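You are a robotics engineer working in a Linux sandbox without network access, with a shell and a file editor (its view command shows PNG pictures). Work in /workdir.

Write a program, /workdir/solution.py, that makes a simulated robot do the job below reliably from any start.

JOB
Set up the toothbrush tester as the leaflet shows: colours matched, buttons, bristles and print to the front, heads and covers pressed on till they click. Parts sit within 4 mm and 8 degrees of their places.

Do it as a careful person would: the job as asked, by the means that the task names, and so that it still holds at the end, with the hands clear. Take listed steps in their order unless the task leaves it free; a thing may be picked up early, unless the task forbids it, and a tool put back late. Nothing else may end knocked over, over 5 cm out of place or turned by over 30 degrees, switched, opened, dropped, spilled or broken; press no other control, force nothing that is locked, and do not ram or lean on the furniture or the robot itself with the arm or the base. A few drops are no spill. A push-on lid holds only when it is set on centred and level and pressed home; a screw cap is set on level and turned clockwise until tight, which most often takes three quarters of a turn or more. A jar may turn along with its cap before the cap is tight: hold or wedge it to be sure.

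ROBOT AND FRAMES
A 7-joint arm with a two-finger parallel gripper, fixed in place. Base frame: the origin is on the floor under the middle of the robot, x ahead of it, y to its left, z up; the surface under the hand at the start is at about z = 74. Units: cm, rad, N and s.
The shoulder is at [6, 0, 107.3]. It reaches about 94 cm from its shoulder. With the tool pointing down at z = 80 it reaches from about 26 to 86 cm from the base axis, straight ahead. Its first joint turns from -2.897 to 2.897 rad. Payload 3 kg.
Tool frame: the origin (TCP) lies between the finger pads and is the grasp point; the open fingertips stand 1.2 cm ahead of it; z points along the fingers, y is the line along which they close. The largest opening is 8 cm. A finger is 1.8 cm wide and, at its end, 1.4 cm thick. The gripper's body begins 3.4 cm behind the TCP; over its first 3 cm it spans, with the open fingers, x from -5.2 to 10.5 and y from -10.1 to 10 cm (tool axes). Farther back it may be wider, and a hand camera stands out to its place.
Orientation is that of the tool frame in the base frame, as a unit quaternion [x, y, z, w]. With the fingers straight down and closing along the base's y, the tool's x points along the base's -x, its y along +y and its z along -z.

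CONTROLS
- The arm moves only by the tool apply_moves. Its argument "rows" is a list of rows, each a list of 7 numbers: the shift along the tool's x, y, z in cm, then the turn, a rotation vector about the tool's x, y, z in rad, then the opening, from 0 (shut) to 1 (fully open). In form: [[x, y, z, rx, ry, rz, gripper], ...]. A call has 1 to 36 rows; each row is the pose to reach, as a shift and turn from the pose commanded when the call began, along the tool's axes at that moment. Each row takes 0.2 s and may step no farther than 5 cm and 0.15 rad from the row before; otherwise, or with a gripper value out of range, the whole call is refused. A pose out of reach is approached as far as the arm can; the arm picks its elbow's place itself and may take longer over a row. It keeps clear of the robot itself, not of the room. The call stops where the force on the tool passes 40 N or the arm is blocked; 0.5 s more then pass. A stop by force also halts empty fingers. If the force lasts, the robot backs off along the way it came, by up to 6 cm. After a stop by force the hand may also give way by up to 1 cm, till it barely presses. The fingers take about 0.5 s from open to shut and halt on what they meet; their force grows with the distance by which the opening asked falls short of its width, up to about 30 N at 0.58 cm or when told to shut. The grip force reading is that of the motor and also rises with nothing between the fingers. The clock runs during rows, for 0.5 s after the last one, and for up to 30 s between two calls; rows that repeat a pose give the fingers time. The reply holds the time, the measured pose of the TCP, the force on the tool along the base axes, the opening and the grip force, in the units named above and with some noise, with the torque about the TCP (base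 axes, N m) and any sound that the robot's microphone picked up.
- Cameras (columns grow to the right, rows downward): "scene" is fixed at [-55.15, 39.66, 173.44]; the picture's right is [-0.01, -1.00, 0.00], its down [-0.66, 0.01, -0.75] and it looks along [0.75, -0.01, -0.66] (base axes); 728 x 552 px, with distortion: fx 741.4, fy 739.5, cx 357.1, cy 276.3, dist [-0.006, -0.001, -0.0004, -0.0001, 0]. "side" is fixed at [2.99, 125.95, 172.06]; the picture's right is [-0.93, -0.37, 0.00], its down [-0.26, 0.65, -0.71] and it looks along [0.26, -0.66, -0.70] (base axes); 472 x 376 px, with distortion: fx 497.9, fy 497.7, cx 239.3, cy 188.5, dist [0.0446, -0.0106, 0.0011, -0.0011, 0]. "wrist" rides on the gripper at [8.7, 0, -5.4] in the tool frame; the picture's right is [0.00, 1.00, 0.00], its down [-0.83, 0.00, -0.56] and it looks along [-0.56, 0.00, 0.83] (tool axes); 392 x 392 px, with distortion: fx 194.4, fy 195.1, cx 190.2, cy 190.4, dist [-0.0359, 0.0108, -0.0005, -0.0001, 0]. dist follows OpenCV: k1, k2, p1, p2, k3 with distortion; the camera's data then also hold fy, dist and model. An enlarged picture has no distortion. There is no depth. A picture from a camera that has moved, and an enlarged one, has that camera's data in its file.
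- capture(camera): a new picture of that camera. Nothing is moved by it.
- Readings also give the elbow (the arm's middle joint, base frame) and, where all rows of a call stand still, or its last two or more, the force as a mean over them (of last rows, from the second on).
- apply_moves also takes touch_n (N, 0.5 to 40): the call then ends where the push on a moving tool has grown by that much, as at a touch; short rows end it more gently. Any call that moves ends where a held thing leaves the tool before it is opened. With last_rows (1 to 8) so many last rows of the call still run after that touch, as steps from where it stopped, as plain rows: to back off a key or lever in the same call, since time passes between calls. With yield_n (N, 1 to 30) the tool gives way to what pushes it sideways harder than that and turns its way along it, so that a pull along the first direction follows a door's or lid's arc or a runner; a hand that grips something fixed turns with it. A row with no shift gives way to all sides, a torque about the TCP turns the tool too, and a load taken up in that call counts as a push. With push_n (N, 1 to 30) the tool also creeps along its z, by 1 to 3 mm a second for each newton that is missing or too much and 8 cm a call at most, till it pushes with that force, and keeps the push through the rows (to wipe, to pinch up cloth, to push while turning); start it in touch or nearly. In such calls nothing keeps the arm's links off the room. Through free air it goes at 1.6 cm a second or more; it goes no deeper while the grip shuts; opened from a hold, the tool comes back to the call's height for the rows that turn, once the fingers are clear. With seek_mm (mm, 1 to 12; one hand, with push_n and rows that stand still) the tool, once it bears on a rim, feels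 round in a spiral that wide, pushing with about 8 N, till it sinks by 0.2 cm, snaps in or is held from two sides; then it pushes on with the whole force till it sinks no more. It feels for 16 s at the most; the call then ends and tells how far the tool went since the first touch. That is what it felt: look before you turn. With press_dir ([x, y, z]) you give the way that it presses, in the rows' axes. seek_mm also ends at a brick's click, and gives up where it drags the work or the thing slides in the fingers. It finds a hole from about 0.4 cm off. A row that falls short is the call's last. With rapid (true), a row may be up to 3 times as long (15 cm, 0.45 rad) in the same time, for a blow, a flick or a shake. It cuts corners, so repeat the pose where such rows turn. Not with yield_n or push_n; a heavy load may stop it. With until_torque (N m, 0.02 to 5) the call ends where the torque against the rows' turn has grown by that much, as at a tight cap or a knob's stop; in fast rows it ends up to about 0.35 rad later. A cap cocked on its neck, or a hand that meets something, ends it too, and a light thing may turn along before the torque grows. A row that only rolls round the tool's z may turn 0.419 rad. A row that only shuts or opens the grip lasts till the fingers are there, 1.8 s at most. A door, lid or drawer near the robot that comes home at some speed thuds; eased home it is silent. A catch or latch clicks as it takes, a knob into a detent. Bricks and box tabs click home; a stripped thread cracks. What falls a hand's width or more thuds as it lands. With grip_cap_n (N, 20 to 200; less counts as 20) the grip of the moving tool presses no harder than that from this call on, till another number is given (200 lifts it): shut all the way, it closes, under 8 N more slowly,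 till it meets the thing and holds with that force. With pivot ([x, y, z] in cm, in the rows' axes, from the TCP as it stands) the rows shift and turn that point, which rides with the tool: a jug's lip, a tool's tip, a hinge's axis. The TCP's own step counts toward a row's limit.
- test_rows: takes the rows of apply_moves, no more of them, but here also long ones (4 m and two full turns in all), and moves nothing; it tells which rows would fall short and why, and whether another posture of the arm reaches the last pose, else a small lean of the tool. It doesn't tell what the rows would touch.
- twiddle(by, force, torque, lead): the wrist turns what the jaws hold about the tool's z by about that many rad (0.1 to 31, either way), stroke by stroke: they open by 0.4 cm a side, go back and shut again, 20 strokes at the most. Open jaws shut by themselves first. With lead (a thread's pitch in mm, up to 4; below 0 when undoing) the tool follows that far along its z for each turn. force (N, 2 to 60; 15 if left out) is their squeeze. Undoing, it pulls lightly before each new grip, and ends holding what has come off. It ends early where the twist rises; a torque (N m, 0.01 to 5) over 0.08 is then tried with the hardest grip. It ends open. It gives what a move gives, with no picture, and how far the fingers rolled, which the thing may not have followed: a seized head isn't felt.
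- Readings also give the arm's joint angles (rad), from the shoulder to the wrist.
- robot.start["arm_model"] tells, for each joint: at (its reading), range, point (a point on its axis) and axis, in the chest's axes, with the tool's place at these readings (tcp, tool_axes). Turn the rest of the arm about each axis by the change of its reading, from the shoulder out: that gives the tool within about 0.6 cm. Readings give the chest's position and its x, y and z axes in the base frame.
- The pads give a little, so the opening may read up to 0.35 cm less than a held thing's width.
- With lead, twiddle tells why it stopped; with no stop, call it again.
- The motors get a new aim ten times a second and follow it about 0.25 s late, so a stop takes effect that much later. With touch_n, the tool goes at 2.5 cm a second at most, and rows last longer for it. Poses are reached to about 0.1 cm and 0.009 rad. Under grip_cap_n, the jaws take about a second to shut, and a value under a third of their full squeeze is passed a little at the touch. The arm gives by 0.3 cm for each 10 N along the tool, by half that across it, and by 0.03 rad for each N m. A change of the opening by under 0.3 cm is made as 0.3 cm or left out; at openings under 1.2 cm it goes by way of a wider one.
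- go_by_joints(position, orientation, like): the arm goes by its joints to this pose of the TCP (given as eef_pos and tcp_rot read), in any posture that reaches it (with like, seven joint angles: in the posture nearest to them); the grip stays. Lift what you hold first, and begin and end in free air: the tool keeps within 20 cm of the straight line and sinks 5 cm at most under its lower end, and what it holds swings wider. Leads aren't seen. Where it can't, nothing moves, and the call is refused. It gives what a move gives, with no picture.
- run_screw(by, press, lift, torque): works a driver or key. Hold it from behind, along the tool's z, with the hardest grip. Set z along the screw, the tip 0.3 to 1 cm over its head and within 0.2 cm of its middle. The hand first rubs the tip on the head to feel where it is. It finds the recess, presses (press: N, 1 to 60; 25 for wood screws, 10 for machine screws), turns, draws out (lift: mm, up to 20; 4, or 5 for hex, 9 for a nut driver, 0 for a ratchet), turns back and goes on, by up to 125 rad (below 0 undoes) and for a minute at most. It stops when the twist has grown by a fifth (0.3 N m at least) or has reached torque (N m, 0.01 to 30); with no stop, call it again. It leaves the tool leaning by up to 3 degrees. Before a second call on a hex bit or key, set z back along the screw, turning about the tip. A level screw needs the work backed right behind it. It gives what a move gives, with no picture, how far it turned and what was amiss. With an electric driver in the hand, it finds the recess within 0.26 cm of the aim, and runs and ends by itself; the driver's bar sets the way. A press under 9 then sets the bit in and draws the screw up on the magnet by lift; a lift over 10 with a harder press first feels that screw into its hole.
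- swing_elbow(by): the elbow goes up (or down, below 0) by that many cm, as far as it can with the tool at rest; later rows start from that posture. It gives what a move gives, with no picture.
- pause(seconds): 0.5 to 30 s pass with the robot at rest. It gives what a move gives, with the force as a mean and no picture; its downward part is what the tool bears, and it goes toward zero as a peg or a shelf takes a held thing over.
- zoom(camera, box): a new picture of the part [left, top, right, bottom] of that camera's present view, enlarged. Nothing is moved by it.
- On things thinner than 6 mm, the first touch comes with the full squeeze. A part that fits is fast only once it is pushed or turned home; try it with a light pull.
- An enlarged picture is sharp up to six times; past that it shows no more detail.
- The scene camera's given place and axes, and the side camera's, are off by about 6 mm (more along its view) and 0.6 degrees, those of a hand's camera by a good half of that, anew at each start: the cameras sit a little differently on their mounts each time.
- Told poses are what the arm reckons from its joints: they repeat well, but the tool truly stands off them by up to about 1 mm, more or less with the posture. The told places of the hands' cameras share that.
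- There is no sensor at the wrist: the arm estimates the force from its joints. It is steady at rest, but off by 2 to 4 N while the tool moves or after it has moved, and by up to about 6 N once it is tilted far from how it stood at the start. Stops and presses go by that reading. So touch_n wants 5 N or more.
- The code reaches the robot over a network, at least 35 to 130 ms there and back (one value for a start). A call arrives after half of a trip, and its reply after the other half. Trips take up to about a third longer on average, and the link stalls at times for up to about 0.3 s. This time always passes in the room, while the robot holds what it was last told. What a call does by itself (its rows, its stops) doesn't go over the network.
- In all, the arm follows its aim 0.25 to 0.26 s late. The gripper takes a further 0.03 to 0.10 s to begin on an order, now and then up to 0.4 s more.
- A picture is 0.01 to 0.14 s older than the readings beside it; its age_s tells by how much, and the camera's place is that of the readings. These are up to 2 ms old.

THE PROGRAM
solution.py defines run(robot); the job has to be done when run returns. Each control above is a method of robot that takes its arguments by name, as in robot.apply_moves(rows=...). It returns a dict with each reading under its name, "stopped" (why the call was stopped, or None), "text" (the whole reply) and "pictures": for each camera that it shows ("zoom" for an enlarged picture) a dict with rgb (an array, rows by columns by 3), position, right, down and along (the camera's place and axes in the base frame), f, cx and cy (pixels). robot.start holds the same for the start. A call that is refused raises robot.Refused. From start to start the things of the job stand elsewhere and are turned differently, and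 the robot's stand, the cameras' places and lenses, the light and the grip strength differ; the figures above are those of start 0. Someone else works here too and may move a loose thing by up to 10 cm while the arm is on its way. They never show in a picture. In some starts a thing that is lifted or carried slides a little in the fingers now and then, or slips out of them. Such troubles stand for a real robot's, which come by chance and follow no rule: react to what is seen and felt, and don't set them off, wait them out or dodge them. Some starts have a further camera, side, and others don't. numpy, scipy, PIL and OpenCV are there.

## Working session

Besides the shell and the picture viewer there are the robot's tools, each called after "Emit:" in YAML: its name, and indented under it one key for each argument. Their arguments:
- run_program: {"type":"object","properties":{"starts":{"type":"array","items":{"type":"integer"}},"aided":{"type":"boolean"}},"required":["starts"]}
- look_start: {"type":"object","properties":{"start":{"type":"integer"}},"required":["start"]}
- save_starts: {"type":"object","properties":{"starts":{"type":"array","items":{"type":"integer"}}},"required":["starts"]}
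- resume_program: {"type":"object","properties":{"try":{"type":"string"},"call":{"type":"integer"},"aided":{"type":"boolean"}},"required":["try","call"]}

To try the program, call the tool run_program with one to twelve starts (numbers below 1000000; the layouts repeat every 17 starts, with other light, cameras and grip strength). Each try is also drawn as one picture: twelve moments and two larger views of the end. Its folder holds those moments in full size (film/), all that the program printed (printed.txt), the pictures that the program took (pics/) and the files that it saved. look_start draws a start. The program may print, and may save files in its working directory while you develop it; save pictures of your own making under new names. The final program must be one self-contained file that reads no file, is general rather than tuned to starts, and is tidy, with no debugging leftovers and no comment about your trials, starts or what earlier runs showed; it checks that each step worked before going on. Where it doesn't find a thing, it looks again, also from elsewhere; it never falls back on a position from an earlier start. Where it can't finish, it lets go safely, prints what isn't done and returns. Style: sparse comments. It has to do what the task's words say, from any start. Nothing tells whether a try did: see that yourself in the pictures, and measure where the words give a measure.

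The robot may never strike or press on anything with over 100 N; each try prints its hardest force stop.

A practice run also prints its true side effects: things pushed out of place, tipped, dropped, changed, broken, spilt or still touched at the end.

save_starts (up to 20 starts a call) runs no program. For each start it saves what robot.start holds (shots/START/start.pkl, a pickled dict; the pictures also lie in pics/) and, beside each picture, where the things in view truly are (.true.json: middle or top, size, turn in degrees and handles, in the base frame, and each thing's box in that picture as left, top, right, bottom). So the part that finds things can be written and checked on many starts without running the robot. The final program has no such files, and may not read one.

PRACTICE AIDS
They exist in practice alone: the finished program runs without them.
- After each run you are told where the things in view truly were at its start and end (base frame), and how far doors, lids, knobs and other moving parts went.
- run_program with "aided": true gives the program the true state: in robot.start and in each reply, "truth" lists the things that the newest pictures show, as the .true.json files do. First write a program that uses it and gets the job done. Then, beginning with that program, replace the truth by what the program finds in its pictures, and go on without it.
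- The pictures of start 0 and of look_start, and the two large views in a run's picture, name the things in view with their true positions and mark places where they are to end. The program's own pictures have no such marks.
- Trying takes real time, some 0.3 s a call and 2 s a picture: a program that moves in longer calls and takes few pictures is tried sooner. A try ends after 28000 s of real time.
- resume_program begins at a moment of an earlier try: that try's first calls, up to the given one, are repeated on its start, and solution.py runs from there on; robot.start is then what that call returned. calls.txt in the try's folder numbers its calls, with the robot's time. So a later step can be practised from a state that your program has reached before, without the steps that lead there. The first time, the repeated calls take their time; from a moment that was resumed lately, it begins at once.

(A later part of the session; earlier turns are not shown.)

```bash
cd /workdir; cat src/7_*.py
```

```text
# ---------------------------------------------------------------- planning

HOVER = 6.0
LOW = 4.7                       # a load is carried at least this high over the table
NOTHING = np.zeros((1, 3))      # stands for no surface at all
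SYMMETRY = {"cradle": 2, "cover": 4}


@dataclass(eq=False)
class Grasp:
    T: np.ndarray       # the tool's pose in the thing's frame
    width: float
    cost: float = 0.0
    play: float = 1.8   # how much wider the fingers stand as they come down
    skew: float = 0.0   # how far the hand must lean across the thing to reach it

    def tool(self, T):
        return T @ self.T @ pose(R=turn(self.skew * X))

    def akin(self, other):
        """Whether both hold the same corner of the card, with each finger on the same face."""
        return self.T[0, 3] * other.T[0, 3] > 0 and self.T[:3, 1] @ other.T[:3, 1] > 0


def level(tool):
    return lean_of(tool) > 1.5


def backed(tool, distance):
    """Where the hand comes from: from above, or from behind if it is level."""
    return shifted(tool, distance * (-tool[:3, 2] if level(tool) else Z))


def grasps(points, yaws, tilts, width, cost=0.0):
    return [Grasp(pose(point, down(yaw, tilt)), width, cost + 0.05 * k)
            for k, point in enumerate(points) for yaw in yaws for tilt in tilts]


FRONT, BACK = -np.pi / 2, np.pi / 2
TILTS = (0, -0.25, 0.25, -0.5, 0.5)
ASIDE = (0, -0.5, 0.5, -1, 1, -1.57, 1.57, -2.3, 2.3, 3.14)
GRASPS = {
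    "cradle": [grasp for yaw, width in ((FRONT, 4.0), (BACK, 4.0), (0, 4.8), (np.pi, 4.8)) for grasp in
               grasps([(0, 0, 2.2), (0, 0, 2.55)], [yaw], TILTS + (-0.8, 0.8), width, 0.01 * width)
               + grasps([turn(yaw * Z) @ (-1.4, 0, 2.3)], [yaw], (0.55, 0.65, 0.8), width)],
    "handle": [grasp for a in ASIDE for grasp in grasps([(0, 0, 12)], [FRONT + a], TILTS, 2.35, 0.3 * abs(a))],
    "head": [grasp for a in ASIDE for grasp in grasps([(0, 0, 4.9)], [FRONT + a], TILTS, 0.9, 0.3 * abs(a))],
    "cover": grasps([(0, 0, 1.6), (0, 0, 1.9)], (FRONT, BACK, 0, np.pi), TILTS, 1.9),
    "card": [grasp for side in (-1, 1) for way, cost in ((1, 0), (-1, 2.5)) for grasp in
             grasps([(9.0 * side, 0, 13.0)], [0 if side * way > 0 else np.pi],
                    -way * np.array([0, 0.3, 0.6, 0.97, 1.08, 1.2]), 0.3, cost)],
}
# Where a lying part is taken: heights along its axis, and how far above that axis.
LYING = {"cradle": ((2.45, 1.7, 1.1), (0, 0.7, 1.4)), "handle": ((11.3, 9.5), (0.1, 0.45, 0.8)),
         "head": ((4.9,), (0.4, 0.7, 0.95)), "cover": ((1.5, 1.0), (0.45, 0.8))}


def grasps_for(part):
    """The ways to take a part as it rests."""
    R = part.T[:3, :3]
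    if R[2, 2] > 0.8 or part.kind == "card":
        return GRASPS[part.kind]
    heights, lifts = LYING[part.kind]
    size = np.ptp(part.shape.vertices, axis=0)
    if part.kind in ROUND:
        across = [(unit(np.cross(R[:, 2], Z)), 2.45 if part.kind == "handle" else 0.9, heights)]
    else:
        across = [(R[:, k], size[k], heights if k < 2 else (size[k] / 2,)) for k in range(3) if abs(R[2, k]) < 0.35]
    found = []
    for axis, width, heights in across:
        for y in (axis, -axis):
            z = -unit(Z - y * y[2])
            axes = np.c_[np.cross(y, z), y, z]
            found += [Grasp(inverse(part.T) @ pose(apply(part.T, height * Z) - lift * z, axes @ turn(tilt * Y)),
                            width, 0.05 * k + 0.3 * lift)
                      for k, height in enumerate(heights) for lift in lifts for tilt in np.arange(-0.45, 0.8, 0.15)]
    return found


def hand_boxes(opening):
    """Lowest and highest (x, |y|, z) of boxes round the hand, in the tool frame. The first three are a finger."""
    h = opening / 2
    return np.array([[(-0.95, h, -1.1), (0.95, h + 1.45, 1.22)],
                     [(-1.1, h + 0.4, -2.0), (1.1, h + 2.2, -0.6)],
                     [(-1.3, h + 0.4, -3.4), (1.3, h + 2.9, -2.0)],
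                     [(-3.3, -3.3, -11), (3.3, 10.3, -3.4)],
                     [(-5.3, -2.3, -9), (10.6, 2.3, -3.4)],
                     [(-5.5, -5.5, -30), (5.5, 5.5, -11)]])


def box_gap(points, low, high):
    if not len(points):
        return np.inf
    out = np.maximum(low - points, points - high)
    return (norm(np.maximum(out, 0)) + np.minimum(out.max(1), 0)).min()


class Planner:
    """Finds grasps and paths that the arm reaches and that keep clear of the things on the table."""

    def __init__(self, arm, table):
        self.arm, self.table = arm, table

    def surfaces(self, *but):
        return np.vstack([NOTHING] + [apply(thing.T, thing.shape.skin) for thing in self.table.known(*but)])

    def clearance(self, T, opening, surfaces, load=None, thinner=0.3):
        """The least gap from the hand, or from a load (thing, its pose in the tool frame), to these surfaces
        and the table. The fingers, whose shape is known best, count as somewhat thinner."""
        local = apply(inverse(T), surfaces[norm(surfaces - T[:3, 3]) < 34])
        folded = np.c_[local[:, 0], abs(local[:, 1]), local[:, 2]]
        gaps = []
        for i, (low, high) in enumerate(hand_boxes(opening)):
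            corners = apply(T, box(*zip(low * (1, 0, 1) - high * Y, high)))
            gaps.append(min(box_gap(folded, low, high), self.table.gap(corners)) + thinner * (i < 3))
        if load:
            thing, grip = load
            corners = thing.shape.vertices
            gaps += [box_gap(apply(inverse(grip), local), corners.min(0), corners.max(0)),
                     thing.points(T @ grip)[:, 2].min() - TABLE]
        return min(gaps)

    def elbow_room(self, T, surfaces, drift=0.0):
        """The least gap from the wrist and forearm to these surfaces. It counts as small where the elbow
        or the wrist is stretched, and as negative beyond the arm's reach."""
        joints = self.arm.solve(T)
        if joints is None:
            return -1.0
        centres, radii = self.arm.limbs(joints)
        gaps = np.minimum(self.table.gap(centres[:, None]), cdist(centres, surfaces).min(1)) - radii - drift
        return min(*gaps, 10 + 9 * joints[1], 8 * joints[3] - 2.9, 1.6 + 8 * abs(joints[5]), 20 - 10 * abs(joints[4]))

    def reachable(self, T, surfaces, drift=0.0):
        return self.elbow_room(T, surfaces, drift) > 1.5

    def risk(self, part, T, grasp, surfaces):
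        """What it costs that the arm comes near other things as it comes down on the part, were that at T."""
        tool, opening = grasp.tool(T), grasp.width + grasp.play
        own = apply(inverse(grasp.T), part.shape.skin)
        if min(box_gap(np.c_[own[:, 0], abs(own[:, 1]), own[:, 2]], *b) for b in hand_boxes(opening)[3:]) < 0.3:
            return np.inf
        hand = min(self.clearance(backed(tool, distance), opening, surfaces) for distance in (0, 1.5, 3.5, HOVER))
        stations = [tool, backed(tool, HOVER)] + [shifted(tool, 30 * Z)] * int(level(tool))
        arm = hand > 0.42 and min(self.elbow_room(station, surfaces) for station in stations)
        return 0.3 * max(0.7 - hand, 0) + 0.3 * max(4.5 - arm, 0) if arm > 1.5 else np.inf

    def takes(self, part, *ignored, among=None):
        """The grasps with which the hand gets at the part where it is."""
        surfaces, found = self.surfaces(part, *ignored), []
        for grasp in grasps_for(part) if among is None else among:
            options = [grasp, replace(grasp, play=0.9, cost=grasp.cost + 0.7)]
            if part.kind == "card" and part.T[2, 2] > 0.99:
                options += [replace(grasp, skew=skew, cost=grasp.cost + 5) for skew in (-0.06, 0.06, -0.13, 0.13)]
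            for option in options:
                risk = self.risk(part, part.T, option, surfaces)
                if risk < np.inf:
                    found.append(replace(option, cost=option.cost + risk))
                    break
        return [grasp for grasp in found if not grasp.skew] or found

    def link(self, part, options, targets, check=None):
        """The best of the grasps that serves at one of the targets, given as (pose, cost), with that pose."""
        if not options or not targets:
            return None
        surfaces, holds = self.surfaces(part), np.array([grasp.T for grasp in options])
        tools = np.array([T for T, _ in targets])[:, None] @ holds
        costs = (lean_of(tools) ** 2 + lean_of(part.T @ holds) ** 2 + [0.3 * part.mishaps(hold) for hold in holds]
                 + 0.04 * abs(wrap(twist_of(tools) - self.arm.bearing(tools) - np.pi))
                 + np.add.outer([cost for _, cost in targets], [grasp.cost for grasp in options]))
        lowest = (tools[..., 2, :3] @ box((-5.3, 10.6), (0,), (-3.4,)).T).min(-1) + tools[..., 2, 3]
        costs[(lean_of(tools) > 1.45) | (lowest < TABLE + 0.4)] = np.inf
        least, best = np.inf, None
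        for i, k in zip(*np.unravel_index(np.argsort(costs, axis=None, kind="stable"), costs.shape)):
            if costs[i, k] >= least:
                break
            grasp, target = options[k], targets[i][0]
            total = costs[i, k] + self.risk(part, target, Grasp(grasp.T, grasp.width), surfaces)
            if total < least and (check is None or check(grasp, target)):
                least, best = total, (grasp, target)
        return best

    def room(self, part, T, surfaces):
        """The gap round the part, were it at T."""
        corners = part.shape.vertices
        return box_gap(apply(inverse(T), surfaces), corners.min(0), corners.max(0))

    def stopovers(self, part):
        """Poses on free spots of the table, with their costs, from which the part is easier to take."""
        surfaces, plinth = self.surfaces(part), self.table.plinth.T
        spots = apply(plinth, box(np.arange(-39, 40, 3), np.arange(-18, 16, 3), (0,)))
        around = lathe((0, 4))[::4]
        spots = spots[self.table.bare((spots[:, None] + around).reshape(-1, 3)).reshape(len(spots), -1).all(1)]
        room = np.minimum(cdist(spots[:, :2], surfaces[:, :2]).min(1), 13)
        chosen = []
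        for k in np.argsort(0.25 * abs(norm(spots[:, :2]) - 52) - room):
            if room[k] > 4 and len(chosen) < 6 and all(norm(spots[k] - spot) > 8 for spot in chosen):
                chosen.append(spots[k])
        tips = [(0.4, 1)] if part.kind in SYMMETRY else []
        if tips and part.T[2, 2] < -0.5:
            tips += [(1.57, 2), (2.2 if part.kind == "cover" else 1.95, 2.5)]
        rests = [(np.eye(3), 0.0)] + [(turn(tip * axis), cost) for tip, cost in tips for axis in (X, -X, Y, -Y)]
        if part.T[2, 2] < 0.8 and part.kind != "card":
            rests.append((part.T[:3, :3], 5))
        found = []
        for k, spot in enumerate(chosen):
            for R, cost in rests:
                for yaw in np.arange(12) * np.pi / 6:
                    T = part.resting(turn(yaw * Z) @ R)
                    T = shifted(T, (spot - part.middle(T)) * (1, 1, 0))
                    if self.room(part, T, surfaces) > 2 and self.table.bears(part, T):
                        found.append((T, cost + 0.1 * k + (0 if part.faced else angle(T[:3, 1], spot * (1, 1, 0)))))
        return found

    def obstacles(self, part):
        """A grasp that only loose parts are in the way of, and those parts."""
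        loose = [other for other in self.table.known(part) if other.kind in ROUND and not other.done]
        choices = [(grasp, [other for other in loose if self.hinders(other, other.T, part, grasp)])
                   for grasp in self.takes(part, *loose)]
        return min(choices, key=lambda choice: len(choice[1]) + choice[0].cost, default=(None, []))

    def hinders(self, other, T, part, grasp):
        return self.risk(part, part.T, grasp, apply(T, other.shape.skin)) > self.risk(part, part.T, grasp, NOTHING) + 0.4

    def way_out(self, part):
        """Where to set the shut fingertips on a part that is hemmed in, and the shift that draws it clear."""
        surfaces, skin = self.surfaces(part), apply(part.T, part.shape.skin)
        top = skin[skin[:, 2] > skin[:, 2].max() - 0.1].mean(0)
        others = surfaces[surfaces[:, 2] > skin[:, 2].min() + 0.2]
        ways = [way for way in lathe((0, 4.5))[::2] if self.table.bears(part, shifted(part.T, way))]
        merits = [sum(self.room(part, shifted(part.T, t * way), others) for t in (0.2, 0.5, 1))
                  - 2 * max(norm((top + way)[:2]) - 80, 0) for way in ways]
        hands = [down(self.arm.bearing(part.T) + np.pi + aside, tilt) for tilt in (0, -0.15, 0.15, -0.4, 0.4, -0.65, 0.65)
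                 for aside in sorted(np.arange(-11, 13) * np.pi / 12, key=abs)]
        hands.sort(key=lambda R: part.mishaps(inverse(part.T) @ pose(R=R)))
        for margin, k, R in product((0.9, 0.3), np.argsort(merits)[:-4:-1], hands):
            edges = box((-0.9, 0.9), (0,), (1.2,)) @ R.T
            edges = edges[edges[:, 2] < edges[:, 2].min() + 0.3]
            for lead in (0, 0.4, 0.8)[:1 + len(edges)]:
                tool = pose(top + lead * unit(ways[k]) - edges.mean(0), R)
                stations = [shifted(tool, d) for d in (0 * Z, ways[k], ways[k] / 2, 1.5 * Z, HOVER * Z)]
                if (all(self.clearance(T, 0, surfaces, thinner=margin) > margin + 0.25 for T in stations)
                        and all(self.reachable(T, surfaces) for T in stations)):
                    return tool, ways[k]
        return None

    def way_to_edge(self, card, options):
        """Poses by which a flat card slides to where the hand can take it by a corner that juts over the edge."""
        edge, surfaces = self.table.edge, self.surfaces(card)
        face = pose(R=turn(np.sign(card.T[2, 1]) * np.pi / 2 * X)) @ pose(-7 * Z)
        us, vs, yaws = np.arange(-62, 63, 2), np.arange(2, 62, 2), np.arange(24) * np.pi / 12
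        spots, low = box(us, vs, (0,)), apply(inverse(edge), surfaces[surfaces[:, 2] < TABLE + 0.5])
        gaps = np.array([cdist(*(p @ turn(yaw * Z)[:, :2] / (10, 7) for p in (spots, low)), "chebyshev").min(1) - 1
                         for yaw in yaws])
        places = apply(edge, spots)
        open_ground = (self.table.bare(places) | (norm(places - card.middle()) < 15)) & (spots[:, 1] > 3)
        toll = np.where(open_ground & (norm(places[:, :2]) < 83), 1 + 100 * np.maximum(0.2 - gaps, 0), np.inf)
        toll = np.pad(toll.reshape(len(yaws), len(us), len(vs))[:, 1:-1, 1:-1], ((0,), (1,), (1,)), constant_values=np.inf)

        def laid(k, i, j, inset=0.0):
            return edge @ standing(us[i], vs[j] + inset, 0.15, yaws[k]) @ face

        here, steps = inverse(edge) @ card.T @ inverse(face), box(*[(-1, 0, 1)] * 3).astype(int)
        start = (round(yaw_of(here) / yaws[1]) % len(yaws), abs(us - here[0, 3]).argmin(), abs(vs - here[1, 3]).argmin())
        cost = np.full(toll.shape, np.inf)
        cost[start] = 0
        for _ in range(100):
            reached = ndimage.grey_erosion(cost, structure=-0.3 * norm(steps).reshape(3, 3, 3), mode="wrap")
            cost = np.minimum(cost, reached + toll)
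        for k, i in zip(*np.unravel_index(np.argsort(cost[:, :, 1], axis=None), cost.shape[:2])):
            if not cost[k, i, 1] < 400:
                return []
            moved = laid(k, i, 1, inset=0.7)
            jutting = [grasp for grasp in options if self.table.gap(grasp.tool(moved)[None, :3, 3]) > 1.5]
            if any(self.risk(card, moved, grasp, surfaces) < 0.3 for grasp in jutting):
                cells = [np.array([k, i, 1])]
                while tuple(cells[-1]) != start:
                    around = (cells[-1] + steps) % cost.shape
                    cells.append(around[np.argmin(cost[tuple(around.T)] + 0.3 * norm(steps))])
                return [laid(*cell) for cell in cells[-2::-1] or cells]

    def stroke(self, card, way):
        """Poses of the open fingertips on the card's middle that take it along as much of the way as they can."""
        surfaces, best = self.surfaces(card), []
        for yaw in np.arange(24) * np.pi / 12:
            tools = [pose(card.middle(T) + 1.35 * Z, down(yaw_of(T) + yaw)) for T in [card.T, *way]]
            tools = list(takewhile(lambda T: self.clearance(shifted(T, 0.3 * Z), 8, surfaces) > 0.7 and self.reachable(T, surfaces), tools))
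            best = max(best, tools, key=len)
        return best

    def low_road(self, goal, opening, load):
        """Stations that lead low along a line before the plinth, and then up beside the goal."""
        arm, plinth, surfaces = self.arm, self.table.plinth.T, self.surfaces(load[0])
        for distance in range(8, 15):
            for tilt in (0, 0.12, 0.25):
                top = pose(goal[:3, 3] - distance * plinth[:3, 1], down(yaw_of(plinth) + FRONT, tilt))
                foot = shifted(top, (TABLE + LOW - load[0].points(top @ load[1])[:, 2].min()) * Z)
                corner = shifted(foot, (arm.aim - foot)[:3, 3] @ plinth[:3, 0] * plinth[:3, 0])
                poses = [corner] + arm.line(corner, foot, 2.0) + arm.line(foot, top, 2.0)
                if (all(self.clearance(T, opening, surfaces, load) > 2.05 for T in poses)
                        and all(self.reachable(T, surfaces, drift=4) for T in poses[::-3])):
                    return corner, foot, top
        return ()

    def path(self, goal, opening, load=None):
        """Two stations, over the start and over the goal, drawn in where the arm's reach is short."""
        arm, start = self.arm, self.arm.aim
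        surfaces = self.surfaces(*(load or ())[:1])
        if not self.reachable(goal, surfaces):
            return None
        ends = start, goal
        needs = [min(1.5, self.clearance(T, opening, surfaces, load) - 0.15) for T in ends]
        near = norm(goal[:2, 3] - start[:2, 3]) < 3 and norm(rotvec(inverse(start) @ goal)) < 0.3

        def clear(poses, need):
            return all(self.clearance(T, opening, surfaces, load) >= need for T in poses)

        @cache
        def station(end, height, pull):
            T = ends[end]
            over = shifted(T, (height - T[2, 3]) * Z - pull * turn(arm.bearing(T) * Z) @ X)
            leg = arm.line(T, over, 1.5)
            fine = np.allclose(over, T) or all(self.reachable(T, surfaces) for T in leg[::-5]) and clear(leg, needs[end])
            return over if fine else None

        heights = np.r_[start[2, 3], goal[2, 3], np.arange(TABLE + 8, TABLE + 60, 2.5)]
        options = [(z, *pulls) for z in heights for pulls in box((0, 6, 14, 24), (0, 6, 14, 24), (0,))[:, :2]]
        for height, *pulls in sorted(options, key=lambda o: abs(o[0] - start[2, 3]) + abs(o[0] - goal[2, 3])
                                     - 0.1 * o[0] + 1.5 * (o[1] + o[2])):
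            first, second = (station(end, height, pull) for end, pull in enumerate(pulls))
            if first is None or second is None:
                continue
            across = arm.line(first, second, 2.0)
            if near and clear(across, min(needs)):
                return first, second
            if load and min(load[0].points(T @ load[1])[:, 2].min() for T in across) < TABLE + LOW - 0.2:
                continue
            if clear(across, 2.0) and all(self.reachable(T, surfaces, drift=4) for T in across[::-3]):
                return first, second
        return None
```

```bash
cd /workdir; sed -n 1,300p src/8_*.py
```

```text
# ---------------------------------------------------------------- the job

ENTRY = {"cradle": 0.7, "handle": 1.0, "head": 1.8, "cover": 1.8, "card": 1.8}     # how deep a part goes on
CLICKING = ("head", "cover")
PLAY = {    # how far a thing that takes a part may be from where it was last seen
    "plinth": (0.3, 0.3, 0.05, 0, 0, 0.01), "cradle": (0.1, 0.1, 0.02, 0, 0, 0.02),
    "handle": (0.2, 0.2, 0.02, 0.015, 0.015, 0.03), "head": (0.3, 0.3, 0.02, 0.01, 0.01, 0.08),
}
TRIES = 10


class Job:
    def __init__(self, robot):
        self.arm = Arm(robot)
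        self.eye = Eye(self.arm)
        self.table = Table()
        self.planner = Planner(self.arm, self.table)
        self.plinth = self.table.plinth
        self.first_bearing = self.arm.bearing(self.arm.at)
        self.held = self.grip = None        # the part in the hand, and its pose in the tool frame
        self.attempts = 0                   # to mount it with this grip

    # ------------------------------------------------------------ moving

    def go(self, goal):
        """Takes the tool to a pose by a clear path; tells whether there was one."""
        arm = self.arm
        stations = self.planner.path(goal, max(arm.opening, arm.width), self.held and (self.held, self.grip))
        if stations is None:
            return False
        arrived = arm.through(stations) and arm.raise_elbow() and (np.allclose(stations[-1], goal) or arm.through([goal]))
        self.check_grip()
        if not arrived:
            raise Trouble("the arm was stopped on its way")
        return True

    def reach(self, goal, what):
        if not self.go(goal):
            raise Trouble(f"there is no way to {what}")

    def withdraw(self):
        """Rises clear of everything and takes a plain posture, from wherever the arm has got to."""
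        arm = self.arm
        bearing = arm.bearing(arm.at)
        height = TABLE + (50 if self.held else 40)
        plain = pose((55 * np.cos(bearing), 55 * np.sin(bearing), height), down(bearing + np.pi))
        arm.through([shifted(arm.at, 3 * Z)])
        self.check_grip()
        if not self.go(plain):
            arm.through([shifted(arm.at, max(0, height - arm.at[2, 3]) * Z)])
            arm.by_joints(plain, arm.solve(plain))
            self.check_grip()
        if not self.held:
            arm.width = 8

    def check_grip(self):
        part = self.held
        if part:
            part.T = self.arm.at @ self.grip
            if self.arm.opening < 0.1:
                self.held, part.T, part.lost, part.fallen, part.refuted = None, None, part.T, True, ()
                raise Trouble(f"the {part.name} slipped out")

    def held_grasp(self):
        return Grasp(inverse(self.grip), self.arm.opening)

    def let_go(self):
        arm = self.arm
        arm.follow([shifted(arm.aim, (arm.at[2, 3] - arm.aim[2, 3]) * Z)])
        arm.jaws(arm.opening + 1.7, 4)
        self.held = None
        arm.shift(HOVER * Z, 0.8)

    def view_from(self, target, yaw, elevation, distance):
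        station = self.eye.station(target, yaw, elevation, distance)
        surfaces = self.planner.surfaces(self.held)
        return self.planner.clearance(station, 8, surfaces, self.held and (self.held, self.grip)) > 2 and self.go(station)

    def views_of(self, thing, margin, count):
        """Close pictures of a thing from several sides."""
        middle, distance, views = thing.middle(), 16 + 0.6 * thing.size, []
        for aside, elevation in ((0.7, 1.05), (-0.7, 1.05), (0, 1.45), (1.7, 1.15), (-1.7, 1.15), (0, 0.8), (3.1, 1.3)):
            yaw = np.arctan2(middle[1], middle[0]) + np.pi + aside
            if len(views) < count and any(self.view_from(middle, yaw, elevation, distance + d) for d in (0, 8, 18, 30)):
                views.append(self.eye.shoot(thing.points(), margin))
        if len(views) < 2:
            raise Trouble(f"the camera does not get at the {thing.name}")
        return views

    # ------------------------------------------------------------ looking round

    def find_plinth(self):
        for swing in (0.3, 1.0, -0.4, 1.7, -1.1, 2.4):
            bearing = np.clip(self.first_bearing - swing * np.copysign(1, self.first_bearing), -2.2, 2.2)
            middle = np.array([55 * np.cos(bearing), 55 * np.sin(bearing), TABLE])
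            if self.view_from(middle, bearing + np.pi, 1.35, 46):
                if self.table.seek([self.eye.wide()], self.plinth, middle, 45):
                    return
        raise Trouble("the plinth was not found")

    def overview(self, wider=False):
        """Wide pictures of the table round the plinth."""
        T, front = self.plinth.T, yaw_of(self.plinth.T) + FRONT
        spots = [((-36, 0, 0), 1.33, 44), ((-14, 0, 0), 1.33, 42), ((0, 29, 13), 0.75, 52), ((10, 0, 0), 1.33, 42),
                 ((30, 0, 0), 1.33, 44)]
        if wider:
            spots = [((u, v, 0), 1.2, 45) for u, v in ((48, -5), (25, 18), (0, 12), (-25, 18), (-50, 5), (0, -12))]
        views = []
        for target, elevation, distance in spots:
            if any(self.view_from(apply(T, target), front, elevation, distance + more) for more in (0, 7)):
                views.append(self.eye.wide(self.held.pieces() if self.held else ()))
        if not views:
            raise Trouble("the camera does not get over the table")
        return views

    def calibrate(self, wide):
        top, front = apply(self.plinth.T, 3 * Z), yaw_of(self.plinth.T) + FRONT
        views = []
        for aside, elevation, distance in ((0, 1.5, 27), (-1.5, 1.35, 30), (1.4, 1.35, 30), (0.8, 1.0, 29),
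                                           (-0.7, 1.1, 36), (0, 0.85, 28)):
            if self.view_from(top, front + aside, elevation, distance):
                views.append(self.eye.shoot(self.plinth.points(), 1.0))
        if len(views) < 4 or self.eye.calibrate(views + wide, self.plinth) > 0.6:
            raise Trouble("the camera could not be calibrated")
        if not any(self.table.read_labels(view) for view in views[::-1]):
            raise Trouble("the labels could not be read")

    def prepare(self):
        self.arm.through([shifted(self.arm.at, max(0, TABLE + 40 - self.arm.at[2, 3]) * Z)])
        self.find_plinth()
        views = self.overview()
        if not self.table.seek(views, self.plinth, self.plinth.T[:3, 3], 20):
            raise Trouble("the plinth was lost from sight")
        self.table.seek(views, self.table.leaflet, self.plinth.T[:3, 3], 60)
        self.calibrate(views)
        self.take_stock(views)

    def take_stock(self, views):
        if self.table.take_stock(views, self.held):
            for part in self.table.take_stock(views + self.overview(wider=True), self.held):
                part.fallen, part.refuted = not part.fallen, ()

    def survey(self):
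        """Looks anew where everything is."""
        self.withdraw()
        views, before = self.overview(), self.plinth.T
        self.table.follow(views, self.plinth, before[:3, 3], 14)
        for part in self.table.parts:
            if part.done:
                part.T = self.plinth.T @ inverse(before) @ part.T
        self.take_stock(views)

    # ------------------------------------------------------------ looking closely

    def sight(self, thing, slack, reach, starts=None):
        """Measures a thing's pose anew in an enlarged picture; tells whether it was where it should be."""
        view = self.eye.shoot(thing.points(), reach)
        found = best_fit([view], thing, starts or [thing.T], slack, reach, self.table.known())
        if found.share > 0.5:
            thing.T = found.T
        return found.share > 0.5

    def sight_held(self):
        """Measures how the part sits between the fingers; tells whether that is sure."""
        self.check_grip()
        part, tool = self.held, self.arm.at
        card = part.kind == "card"
        for far in (False, True, False):
            view = self.eye.shoot(part.points(), 4 if far else 0.8, held=True)
            found = fit_held(view, part, tool, self.grip, self.arm.opening, self.table.known(), far)
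            if found.share > 0.55:
                part.T, self.grip = found.T, inverse(tool) @ found.T
            if found.share > 0.7 and not far or card:
                break
        return found.share > (0.9 if card else 0.55)

    def examine(self, part):
        """Measures the whole pose of a part from several sides."""
        views = self.views_of(part, 3, 3 if part.fallen or part.kind != "card" else 2)
        found = fit(views, part, part.T, (1, 1, 0.2, 0.02, 0.02, 0.1), 1.0, self.table.known())
        if part.kind == "card" and found.share > 0.7:
            part.T = found.T
        elif not self.table.settle(views, part):
            part.refuted += (part.middle(),)
            raise Trouble(f"the {part.name} is not where it seemed to be")
        if part.kind == "card":
            self.table.tell_front(views, part)

    # ------------------------------------------------------------ taking parts

    def goal(self, part):
        yaw = yaw_of(part.base.T if part.kind == "cover" else self.plinth.T)
        return standing(*apply(part.base.T, part.seat), yaw)

    def goals(self, part):
        count = SYMMETRY.get(part.kind, 1)
        return [(self.goal(part) @ standing(0, 0, 0, 2 * np.pi * k / count), 0.0) for k in range(count)]

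    def serving(self, card):
        """The grasps with which the card can be mounted."""
        return [grasp for grasp in GRASPS["card"] if self.planner.link(card, [grasp], self.goals(card))]

    def second_grasp(self, card, grasp, T):
        """A grasp that serves for mounting the card, and to which the hand can turn as the card stands at T."""
        return self.planner.link(card, [other for other in self.serving(card) if other.akin(grasp)], [(T, 0)])

    def route(self, part, options, direct=True):
        """Chooses a grasp and where to bring the part with it: to its place, or else to a stopover."""
        planner, goals, verdicts = self.planner, self.goals(part), {}

        def in_sight(grasp, _):
            return part.kind != "cover" or lean_of(grasp.T) < 0.6

        def helps(grasp, T):
            if part.kind == "card":
                return self.second_grasp(part, grasp, T)
            if T[2, 2] > 0.8 or not direct or norm(T[2, :3] - part.T[2, :3]) > 0.1:
                return True
            if id(T) not in verdicts:
                moved = replace(part, T=T)
                serving = planner.takes(moved, part, among=[other for other in grasps_for(moved) if lean_of(other.T) < 1.45])
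                upright = [(other, cost) for other, cost in stopovers if other[2, 2] > 0.8]
                verdicts[id(T)] = planner.link(part, serving, goals, in_sight) or planner.link(part, serving, upright)
            return verdicts[id(T)]

        choice = direct and part.faced and planner.link(part, options, goals, in_sight)
        if choice:
            return choice
        stopovers = planner.stopovers(part)
        return planner.link(part, options, stopovers, helps)

    def approach(self, part, direct):
        """Brings the open hand over the part and gives the grasp."""
        examined = part.fallen or part.kind == "card"
        if examined:
            self.examine(part)
        for _ in range(5):
            choice = self.route(part, self.planner.takes(part), direct)
            if choice:
                grasp, believed, shunned = choice[0], part.T, part.shunned
                self.arm.width, part.shunned = min(grasp.width + grasp.play, 8), (*shunned, grasp.T)
                if not self.go(backed(grasp.tool(part.T), HOVER)):
                    continue
                if level(self.arm.at):
                    return grasp
                starts = None if examined else likenesses(part, part.T)
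                if self.sight(part, (0.3, 0.3, 0, 0, 0, 0.03) if examined else FLAT, 0.6, starts):
                    change, part.shunned = inverse(believed) @ part.T, shunned
                    if norm(change[:3, 3]) < 0.6 and norm(rotvec(change)) < 0.2:
                        return grasp
                    continue
            elif examined and direct:
                self.free(part)
            self.examine(part)
            examined = True
        raise Trouble(f"the hand does not get at the {part.name}")

    def free(self, part):
        """Makes room round a part that the hand does not get at."""
        if part.kind == "card" and abs(part.T[2, 1]) > 0.7:
            return self.slide(part)
        choice = self.planner.way_out(part)
        if choice:
            return self.drag(part, *choice)
        grasp, others = self.planner.obstacles(part)
        if not others:
            raise Trouble(f"the {part.name} is hemmed in")
        for other in others:
            self.take(other, direct=False)
            self.put_aside(lambda _, T: not self.planner.hinders(other, T, part, grasp))

    def drag(self, part, tool, way):
        """Draws a part into the open with the shut fingertips on its top."""
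        arm = self.arm
        arm.jaws(0)
        self.reach(shifted(tool, HOVER * Z), f"the {part.name}")
        part.shunned += (inverse(part.T) @ tool,)
        if not arm.trim(shifted(tool, 0.6 * Z), 0.5, touch_n=9):
            raise Trouble(f"the fingers did not get down to the {part.name}")
        arm.trim(shifted(tool, -0.1 * Z), 0.15)
        arm.press(arm.line(arm.aim, shifted(arm.aim, way), 0.3), push_n=8)
        arm.shift(HOVER * Z, 0.5)
        part.T, part.fallen = shifted(part.T, 0.7 * way), True

    def slide(self, card):
        """Slides a card that lies flat towards the table's edge, with the open fingertips on its face."""
        arm = self.arm
        self.table.find_edge()
        if self.table.edge is None:
            raise Trouble("the table's edge was not found")
        serving = self.serving(card)
        options = [grasp for grasp in GRASPS["card"] if any(map(grasp.akin, serving))]
        tools = self.planner.stroke(card, self.planner.way_to_edge(card, options))
        if len(tools) < 2:
            raise Trouble("there is no way to slide the card to the table's edge")
        arm.jaws(8)
        self.reach(shifted(tools[0], HOVER * Z), "the card")
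        arm.trim(shifted(tools[0], -0.3 * Z), 0.3, touch_n=7)
```

```bash
cd /workdir; sed -n 301,600p src/8_*.py; cat xd.py xd1.py xd2.py; cat lg.sh
```

```text
        for T in tools[1:]:
            arm.press(arm.line(arm.aim, shifted(T, (arm.aim[2, 3] - T[2, 3]) * Z), 0.7), push_n=8)
        arm.shift(HOVER * Z, 0.5)
        card.T = tools[-1] @ inverse(tools[0]) @ card.T

    def take(self, part, direct=True):
        arm = self.arm
        if part.T is None:
            raise Trouble(f"the {part.name} was not found")
        grasp = self.approach(part, direct)
        tool = grasp.tool(part.T)
        arm.trim(backed(tool, HOVER - 0.5))
        there = arm.trim(tool, 0.5, touch_n=9)
        if there:
            arm.jaws(0, 5)
        if not there or arm.opening < 0.1 or abs(arm.opening - grasp.width) > 0.55:
            part.shunned += (grasp.T,)
            arm.jaws(grasp.width + grasp.play)
            arm.through([backed(arm.aim, HOVER)], 1.0)
            raise Trouble(f"the fingers did not get round the {part.name}")
        part.refuted, self.attempts = (), 0
        self.lift(part, grasp)

    def lift(self, part, grasp):
        """Takes up the part that the fingers have shut on; they have centred it between them."""
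        off = inverse(grasp.tool(part.T)) @ self.arm.at
        self.held, self.grip = part, inverse(grasp.T @ pose(off[:3, 3] * (1, 0, 1), turn(rotvec(off) * Y)))
        if grasp.skew:
            self.draw_in(part, grasp)
        self.arm.shift((2.5 if part.kind in SYMMETRY else HOVER) * Z, 0.8)

    def draw_in(self, card, grasp):
        """Slides the card with its holder into reach and sets it upright, as it binds in the slot if it leans."""
        holder = self.table.holders["card"]
        way = -np.sign(card.T[:3, 1] @ card.T[:3, 3]) * card.T[:3, 1]
        for distance in 21 * abs(grasp.skew) + np.array([1.7, 1.5]):
            self.arm.trim(shifted(card.T @ inverse(self.grip), distance * way), 0.15)
        if holder.T is not None:
            holder.T = shifted(holder.T, distance * way)

    def deliver(self, part):
        """Mounts the held part, or takes it anew where the grip does not serve for that."""
        sure = self.sight_held() or self.attempts == 1
        choice = self.route(part, [self.held_grasp()], sure and self.attempts < 3)
        self.attempts += 1
        if choice is None:
            raise Trouble(f"there is no way to bring the {part.name} to its place")
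        grasp, target = choice
        if norm(target[:3, 3] - self.goal(part)[:3, 3]) > 0.01:
            self.set_down(part, target)
            if part.kind == "card":
                self.regrip(part, target)
            else:
                self.let_go()
        elif part.kind == "card":
            self.mount_card(part)
        else:
            self.mount(part, inverse(self.goal(part)) @ target)

    def set_down(self, part, T):
        """Lowers the held part onto the table."""
        arm = self.arm
        self.reach(shifted(T, HOVER * Z) @ inverse(self.grip), f"set the {part.name} down")
        self.sight_held()
        arm.trim(shifted(T, 2 * Z) @ inverse(self.grip), 0.5, touch_n=9)
        arm.trim(shifted(T, -1.0 * Z) @ inverse(self.grip), 0.15, touch_n=7)
        self.check_grip()
        part.fallen = True

    def regrip(self, card, T):
        """Turns the loosened fingers on the standing card to a grasp that serves for mounting."""
        arm = self.arm
        grasp, _ = self.second_grasp(card, self.held_grasp(), T)
        arm.jaws(0.9, 6)
        arm.trim(T @ grasp.T, 0.5)
        arm.jaws(0, 5)
        card.T, self.attempts = T, 1
        self.lift(card, grasp)

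    def put_aside(self, check=None):
        """Stands the held part on a free spot."""
        part = self.held
        choice = self.planner.link(part, [self.held_grasp()], self.planner.stopovers(part), check)
        if choice is None:
            raise Trouble(f"there is no room to set the {part.name} down")
        self.set_down(part, choice[1])
        self.let_go()

    # ------------------------------------------------------------ mounting parts

    def aim(self, part):
        self.sight_held()
        base = part.base
        slack = np.add(PLAY[base.kind], (0, 0, 0.2 * lean_of(self.arm.at) ** 2, 0, 0, 0))
        if not self.sight(base, slack, 0.5):
            if base is not self.plinth:
                self.confirm(base)
            raise Trouble(f"the {base.name} was not seen where it was")

    def short_of(self, part):
        return (self.arm.at @ self.grip)[2, 3] - self.goal(part)[2, 3]

    def feel(self):
        """Lets the tool feel round for the opening under the part."""
        self.arm.press([self.arm.aim] * 3, push_n=10, seek_mm=4)
        self.check_grip()

    def push(self, limit, home):
        """Pushes down in small steps, up to a force; tells whether the part went home."""
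        for _ in range(14):
            if home() or self.arm.force[2] > limit:
                break
            self.arm.shift(-0.2 * Z, 0.07)
        return home()

    def clicked(self):
        return any("snap" in sound or "click" in sound for sound in self.arm.sounds)

    def mount(self, part, twist):
        arm, entry, clicks = self.arm, ENTRY[part.kind], part.kind in CLICKING

        def tool(rise):
            return shifted(self.goal(part) @ twist, rise * Z) @ inverse(self.grip)

        def entered():
            return self.short_of(part) < (1.1 if clicks else 0.3)

        # Friction alone holds a cover, and it bounces far from a height, so it stays low as long as it can.
        if part.kind == "cover" and self.short_of(part) < -10:
            for station in self.planner.low_road(tool(entry + 2.2), arm.opening, (part, self.grip)):
                self.go(station)
            self.sight_held()
            self.reach(tool(entry + 2.2), f"bring the {part.name}")
        else:
            self.reach(tool(HOVER), f"bring the {part.name}")
            self.aim(part)
        for attempt in range(4):
            arm.trim(tool(entry + 1.2))
            self.aim(part)
            arm.trim(tool(entry + 0.35), 0.4)
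            arm.sounds.clear()
            if arm.trim(tool(-0.4), 0.12, touch_n=11) or not entered():
                self.sight_held()
            if not entered() and (attempt or not clicks):
                self.feel()
            if entered():
                break
            arm.shift((entry + 1.2 - self.short_of(part)) * Z, 0.3)
        else:
            self.attempts += 1
            raise Trouble(f"the {part.name} did not go on")
        if clicks:
            self.push(33, self.clicked)
            part.clicked = self.clicked()
        else:
            self.push(14, lambda: self.short_of(part) < 0.2)
        self.let_go()
        self.confirm(part)

    def press_top(self, part):
        """Presses a head or cover home with the shut fingertips."""
        arm = self.arm
        top = apply(part.T, part.shape.vertices[:, 2].max() * Z)
        arm.jaws(0)
        self.reach(pose(top + 4.2 * Z, down(yaw_of(self.plinth.T) + FRONT)), f"press on the {part.name}")
        arm.sounds.clear()
        arm.shift(-4.5 * Z, 0.15, touch_n=8)
        self.push(45, self.clicked)
        part.clicked, firm = self.clicked(), arm.force[2] > 40
        arm.shift(HOVER * Z, 0.8)
        arm.jaws(4)
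        self.confirm(part, firm)

    def mount_card(self, card):
        """Dips the corner under the hand into the slot, draws it to the slot's end and swings the rest in."""
        arm, depth, lean, inset = self.arm, ENTRY["card"], 0.13, 1.2
        side = np.sign(inverse(self.grip)[0, 3])

        def tool(lean, inset, dip):
            mouth = pose(((10 - inset) * side, 0, depth), turn(lean * side * Y))
            return self.goal(card) @ mouth @ pose((-10 * side, 0, -dip)) @ inverse(self.grip)

        def dipped():
            return apply(self.goal(card), depth * Z)[2] - apply(arm.at @ self.grip, 10 * side * X)[2]

        self.reach(tool(lean, inset, -HOVER), "bring the card")
        self.aim(card)
        for _ in range(3):
            arm.trim(tool(lean, inset, -1.5), 0.4, touch_n=9)
            self.aim(card)
            arm.trim(tool(lean, inset, 0.9), 0.1, touch_n=6)
            if dipped() < 0.6:
                self.feel()
            if dipped() > 0.6:
                break
        else:
            arm.shift(HOVER * Z, 0.4)
            self.attempts += 2
            raise Trouble("the card did not find the slot")
        across = self.goal(card)[:3, 1]
        beside = (arm.at[:3, 3] - tool(lean, inset, 0.9)[:3, 3]) @ across * across
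        for T in [tool(lean, inset, 0.9)] + [tool(share * lean, -0.25, 0.9) for share in (1, 0.6, 0.3, 0)]:
            arm.trim(shifted(T, beside), 0.15)
        arm.trim(shifted(tool(0, -0.1, depth + 0.3), beside), 0.12, touch_n=7)
        self.check_grip()
        self.let_go()
        self.confirm(card)

    def seated(self, part):
        goal = self.goal(part)
        middle = part.shape.vertices[:, 2].max() / 2 * Z
        return norm(apply(part.T, middle) - apply(goal, middle)) < 0.38 and norm(rotvec(inverse(goal) @ part.T)) < 0.13

    def confirm(self, part, pressed=False):
        """Checks in pictures that the part sits in its place."""
        part.T, part.done, part.fallen = self.goal(part), False, True
        if part.kind == "card" or not (self.sight(part, (0.3, 0.3, 0.1, 0.01, 0.01, 0.05), 0.4) and self.seated(part)):
            part.T = self.goal(part)
            starts = [part.T @ pose(rise * Z, turn(lean * X)) for rise in (0, 0.7) for lean in (0, -0.04, 0.04)]
            views = self.views_of(part, 1, 3)
            found = best_fit(views, part, starts, (0.5, 0.5, 0.3, 0.05, 0.05, 0.1), 0.7, self.table.known())
            if found.share < 0.5:
                part.clicked = False
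                raise Trouble(f"the {part.name} is not in its place")
            part.T = found.T
            if part.kind == "card" and part.lost is not None:
                self.table.tell_front(views, part)
        part.done = part.clicked or self.seated(part) and (pressed or part.kind not in CLICKING)
        part.fallen = not part.done

    def perched(self, part):
        """Whether a head or cover is on its base, so that it only wants pressing."""
        return (part.kind in CLICKING and part.T is not None and not self.held
                and norm(part.T[:3, 3] - self.goal(part)[:3, 3]) < 1.2 and part.T[2, 2] > 0.97)

    # ------------------------------------------------------------ the whole

    def attempt(self, step, *arguments):
        """Runs a step; tells whether it got through."""
        try:
            step(*arguments)
        except (Trouble, self.arm.robot.Refused, ValueError, cv2.error) as trouble:
            print(trouble)
            return False
        return True

    def due(self):
        """The next part in the leaflet's order that can still be mounted."""
        return next((part for part in self.table.parts
                     if not part.done and part.tries < TRIES and (part.base is self.plinth or part.base.done)), None)

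    def advance(self, part):
        part.tries += 1
        if self.held and self.held is not part:
            self.put_aside()
        if self.perched(part):
            return self.press_top(part)
        if not self.held:
            self.take(part)
        self.deliver(part)

    def work(self):
        if any(self.attempt(self.prepare) for _ in range(3)):
            while part := self.due():
                if not self.attempt(self.advance, part):
                    self.attempt(self.survey)
        for _ in range(3):
            if self.held and not self.attempt(self.put_aside):
                self.attempt(self.survey)
        left = [part.name for part in self.table.parts if not part.done]
        if left:
            self.attempt(self.withdraw)
        print("not done: " + ", ".join(left) if left else "the tester is set up")


def run(robot):
    Job(robot).work()

# forced drops (my own opening of the fingers), to test the recoveries
def meddle(S,k):
    j=S['job']; p=j.held
    if 'plan' not in S:
        rng=np.random.default_rng(int(abs(j.arm.at[:3,3]).sum()*1000+abs(j.eye.lens['f'])*1000)); S['plan']=PLAN(rng); print('PLAN',S['plan'])
    if not p or len(k)>1 or len(k['rows'])<2: return
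    for item in S['plan']:
        idx,h=item
        if j.table.parts[idx] is not p: continue
        goal=j.goal(p)
        for i,r in enumerate(k['rows']):
            T=j.arm.aim@pose(r[:3],turn(r[3:6]))@j.grip; z=p.points(T)[:,2].min()-TABLE
            if (z>h if h else norm(T[:2,3]-goal[:2,3])<1.5 and T[2,3]>goal[2,3]+1.5):
                rows=k['rows'][:30]; 
                if len(k['rows'])>30: return
                rows=[list(x) for x in rows]+[list(rows[-1]) for _ in range(max(0,i+7-len(rows)))]
                for x in rows[i:i+3]: x[6]=min(1,(j.arm.opening+2)/8)
                k['rows']=rows[:36]; S['plan'].remove(item); print(f"FORCED DROP {p.name} h {h} at uv {S['uv'](T[:3,3])}"); return
def PLAN(rng): return [(i,[0,int(rng.uniform(8,27)),int(rng.uniform(15,27))][rng.integers(3)]) for i in (9,10,11)]
def PLAN(rng): return [(int(rng.integers(3)),[0,3.5,4.4][rng.integers(3)]),(3+int(rng.integers(3)),[0,4,6,8][rng.integers(4)]),(6+int(rng.integers(3)),[0,5,9,15][rng.integers(4)])]
def experiment(robot):
    j=Job(robot)
    for p in j.table.parts[9:]: p.tries=TRIES
    j.work()
# short log of a run
for d in runs/$1*; do echo "== $d"; grep -v "^  sight.*True\|^  held True\|^  short\|^  grasp\|^  stock  \|TOUCH\|snap$\|^  push True\|^MOUNT \|^TAKE\|^  CONFIRMED\|^  calibrate\|^  limbs gap [1-9][0-9]\|^  limbs gap [4-9]\|examined err.*tilt 0\.[0-9].0 \|^REGRIP\|^MOUNT_CARD\|^SET_DOWN card\|is set up" $d/out.txt | cut -c1-${2:-170} | head -${3:-25}; done
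```

```bash
cd /workdir; cat ed.py; cat tk.py; cat tpa.sh; cat tm.py | head -80
```

```text
def sub(f,a,b,cnt=1):
    f='/workdir/src/'+f if '/' not in f else f
    s=open(f).read(); assert a in s,(f,a); open(f,'w').write(s.replace(a,b,cnt))
def between(f,a,b,new):
    f='/workdir/src/'+f if '/' not in f else f
    s=open(f).read(); i=s.index(a); j=s.index(b,i) if b else len(s); open(f,'w').write(s[:i]+new+s[j:])
# flat-card map: python tk.py seed count [indices]
from tp import *
rng=np.random.default_rng(int(sys.argv[1])); only=[int(x) for x in sys.argv[3:]]
for it in range(int(sys.argv[2])):
    n=int(rng.integers(17)); j=Fake(n); t=j.table
    for p in t.parts[:12]: p.T=j.goal(p); p.done=True
    p=t.parts[12]; S=j.planner.surfaces(p); P=t.plinth.T
    t.find_edge=lambda: setattr(t,'edge',P@pose(-23.6*Y))
    while True:
        c=np.array([rng.uniform(-48,48),rng.uniform(-19,22),0]); s=rng.choice([-1,1]); yaw=rng.uniform(0,6.28)
        T=P@standing(*c[:2],.15,yaw)@pose(R=turn(s*np.pi/2*X))@pose(-7*Z)
        if j.planner.room(p,T,S)>0.1: break
    if only and it not in only: continue
    p.T=T; p.fallen=True; j.arm.at=pose((55*np.cos(j.arm.bearing(P)),55*np.sin(j.arm.bearing(P)),114),down(j.arm.bearing(P)+np.pi)); j.arm.aim=j.arm.at.copy()
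    def slide(c,j=j):
        j.want=0; Job.slide(j,c); j.log.append('SLID%s'%apply(inverse(P),c.middle())[:2].round())
    j.slide=slide
    t0=time.time(); o=io.StringIO()
    with contextlib.redirect_stdout(sys.stdout if only else o):
        while not p.done and p.tries<3:
            if not j.attempt(j.advance,p): j.attempt(j.survey)
    print(it,'OK ' if p.done else 'BAD',n,c[:2].round(),s,f'{np.degrees(yaw):.0f} r{norm(apply(P,c)[:2]):.0f}',f'{time.time()-t0:.0f}s',*j.log[:8],'|',o.getvalue().strip().replace('\n','; ')[:70],flush=True)
cd /workdir; export OMP_NUM_THREADS=1 OPENBLAS_NUM_THREADS=1; (python tp.py 0 1 2 3 4 5 6 7 8 > /tmp/a.txt 2>&1 & python tp.py 9 10 11 12 13 14 15 16 > /tmp/b.txt 2>&1; wait); cat /tmp/a.txt /tmp/b.txt | cut -c1-260
# recoverability map: python tm.py kind seed count
from tp import *
kind=sys.argv[1]; rng=np.random.default_rng(int(sys.argv[2])); out=[]
only=[int(x) for x in sys.argv[4:]]
for it in range(int(sys.argv[3])):
    n=int(rng.integers(17)); j=Fake(n); t=j.table; k={'cradle':0,'handle':3,'head':6,'cover':9}[kind]+int(rng.integers(3))
    for p in t.parts[:k]: p.T=j.goal(p); p.done=True
    p=t.parts[k]; S=j.planner.surfaces(p); P=t.plinth.T
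    while True:
        c=np.array(p.seat if kind=='cradle' else t.parts[k%3].seat)*(1,0,0)+(0,-9 if kind=='cover' and rng.random()<.6 else -2,0)+np.r_[rng.normal(0,6 if kind!='handle' else 9,2),0]
        tip={'cover':[1.57*X]*4+[0*X,np.pi*X],'cradle':[0*X,0*X,1.57*X,1.57*Y,2.7*X],'handle':[1.57*X],'head':[1.57*X]}[kind]; tip=tip[rng.integers(len(tip))]
        R=turn(rng.uniform(0,7)*Z)@turn(tip)@turn((rng.uniform(0,7) if kind in ROUND else 0)*Z); T=p.resting(R); T=shifted(T,(apply(P,c)-p.middle(T))*(1,1,0))
        on=(abs(c[:2])<(12.2,5.7)).all()
        if on:
            if rng.random()<.6: continue
            T=shifted(T,3.02*Z)
        q=apply(inverse(P),p.points(T))
        if c[1]>-21 and j.planner.room(p,T,S[S[:,2]>TABLE+(3.05 if on else 0)])>0.02 and (on or min(box_gap(apply(inverse(o.T),apply(T,p.shape.skin)),o.shape.solids[0][0].min(0),o.shape.solids[0][0].max(0)) for o in t.known(p,t.leaflet))>0): break
    if only and it not in only: continue
    p.T=T; p.fallen=True; j.arm.at=pose((55*np.cos(j.arm.bearing(P)),55*np.sin(j.arm.bearing(P)),114),down(j.arm.bearing(P)+np.pi)); j.arm.aim=j.arm.at.copy()
    t0=time.time(); o=io.StringIO()
    with contextlib.redirect_stdout(o):
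        while not p.done and p.tries<4:
            if not j.attempt(j.advance,p): j.attempt(j.survey)
    print(it,'OK ' if p.done else 'BAD',n,c[:2].round(1),'ON' if on else '',tip.round(1),f'{np.degrees(np.arctan2(*(inverse(P)@T)[1::-1,2])):.0f}',f'{time.time()-t0:.0f}s',*j.log[:8],'|',o.getvalue().strip().replace('\n','; ')[:70],flush=True)
```

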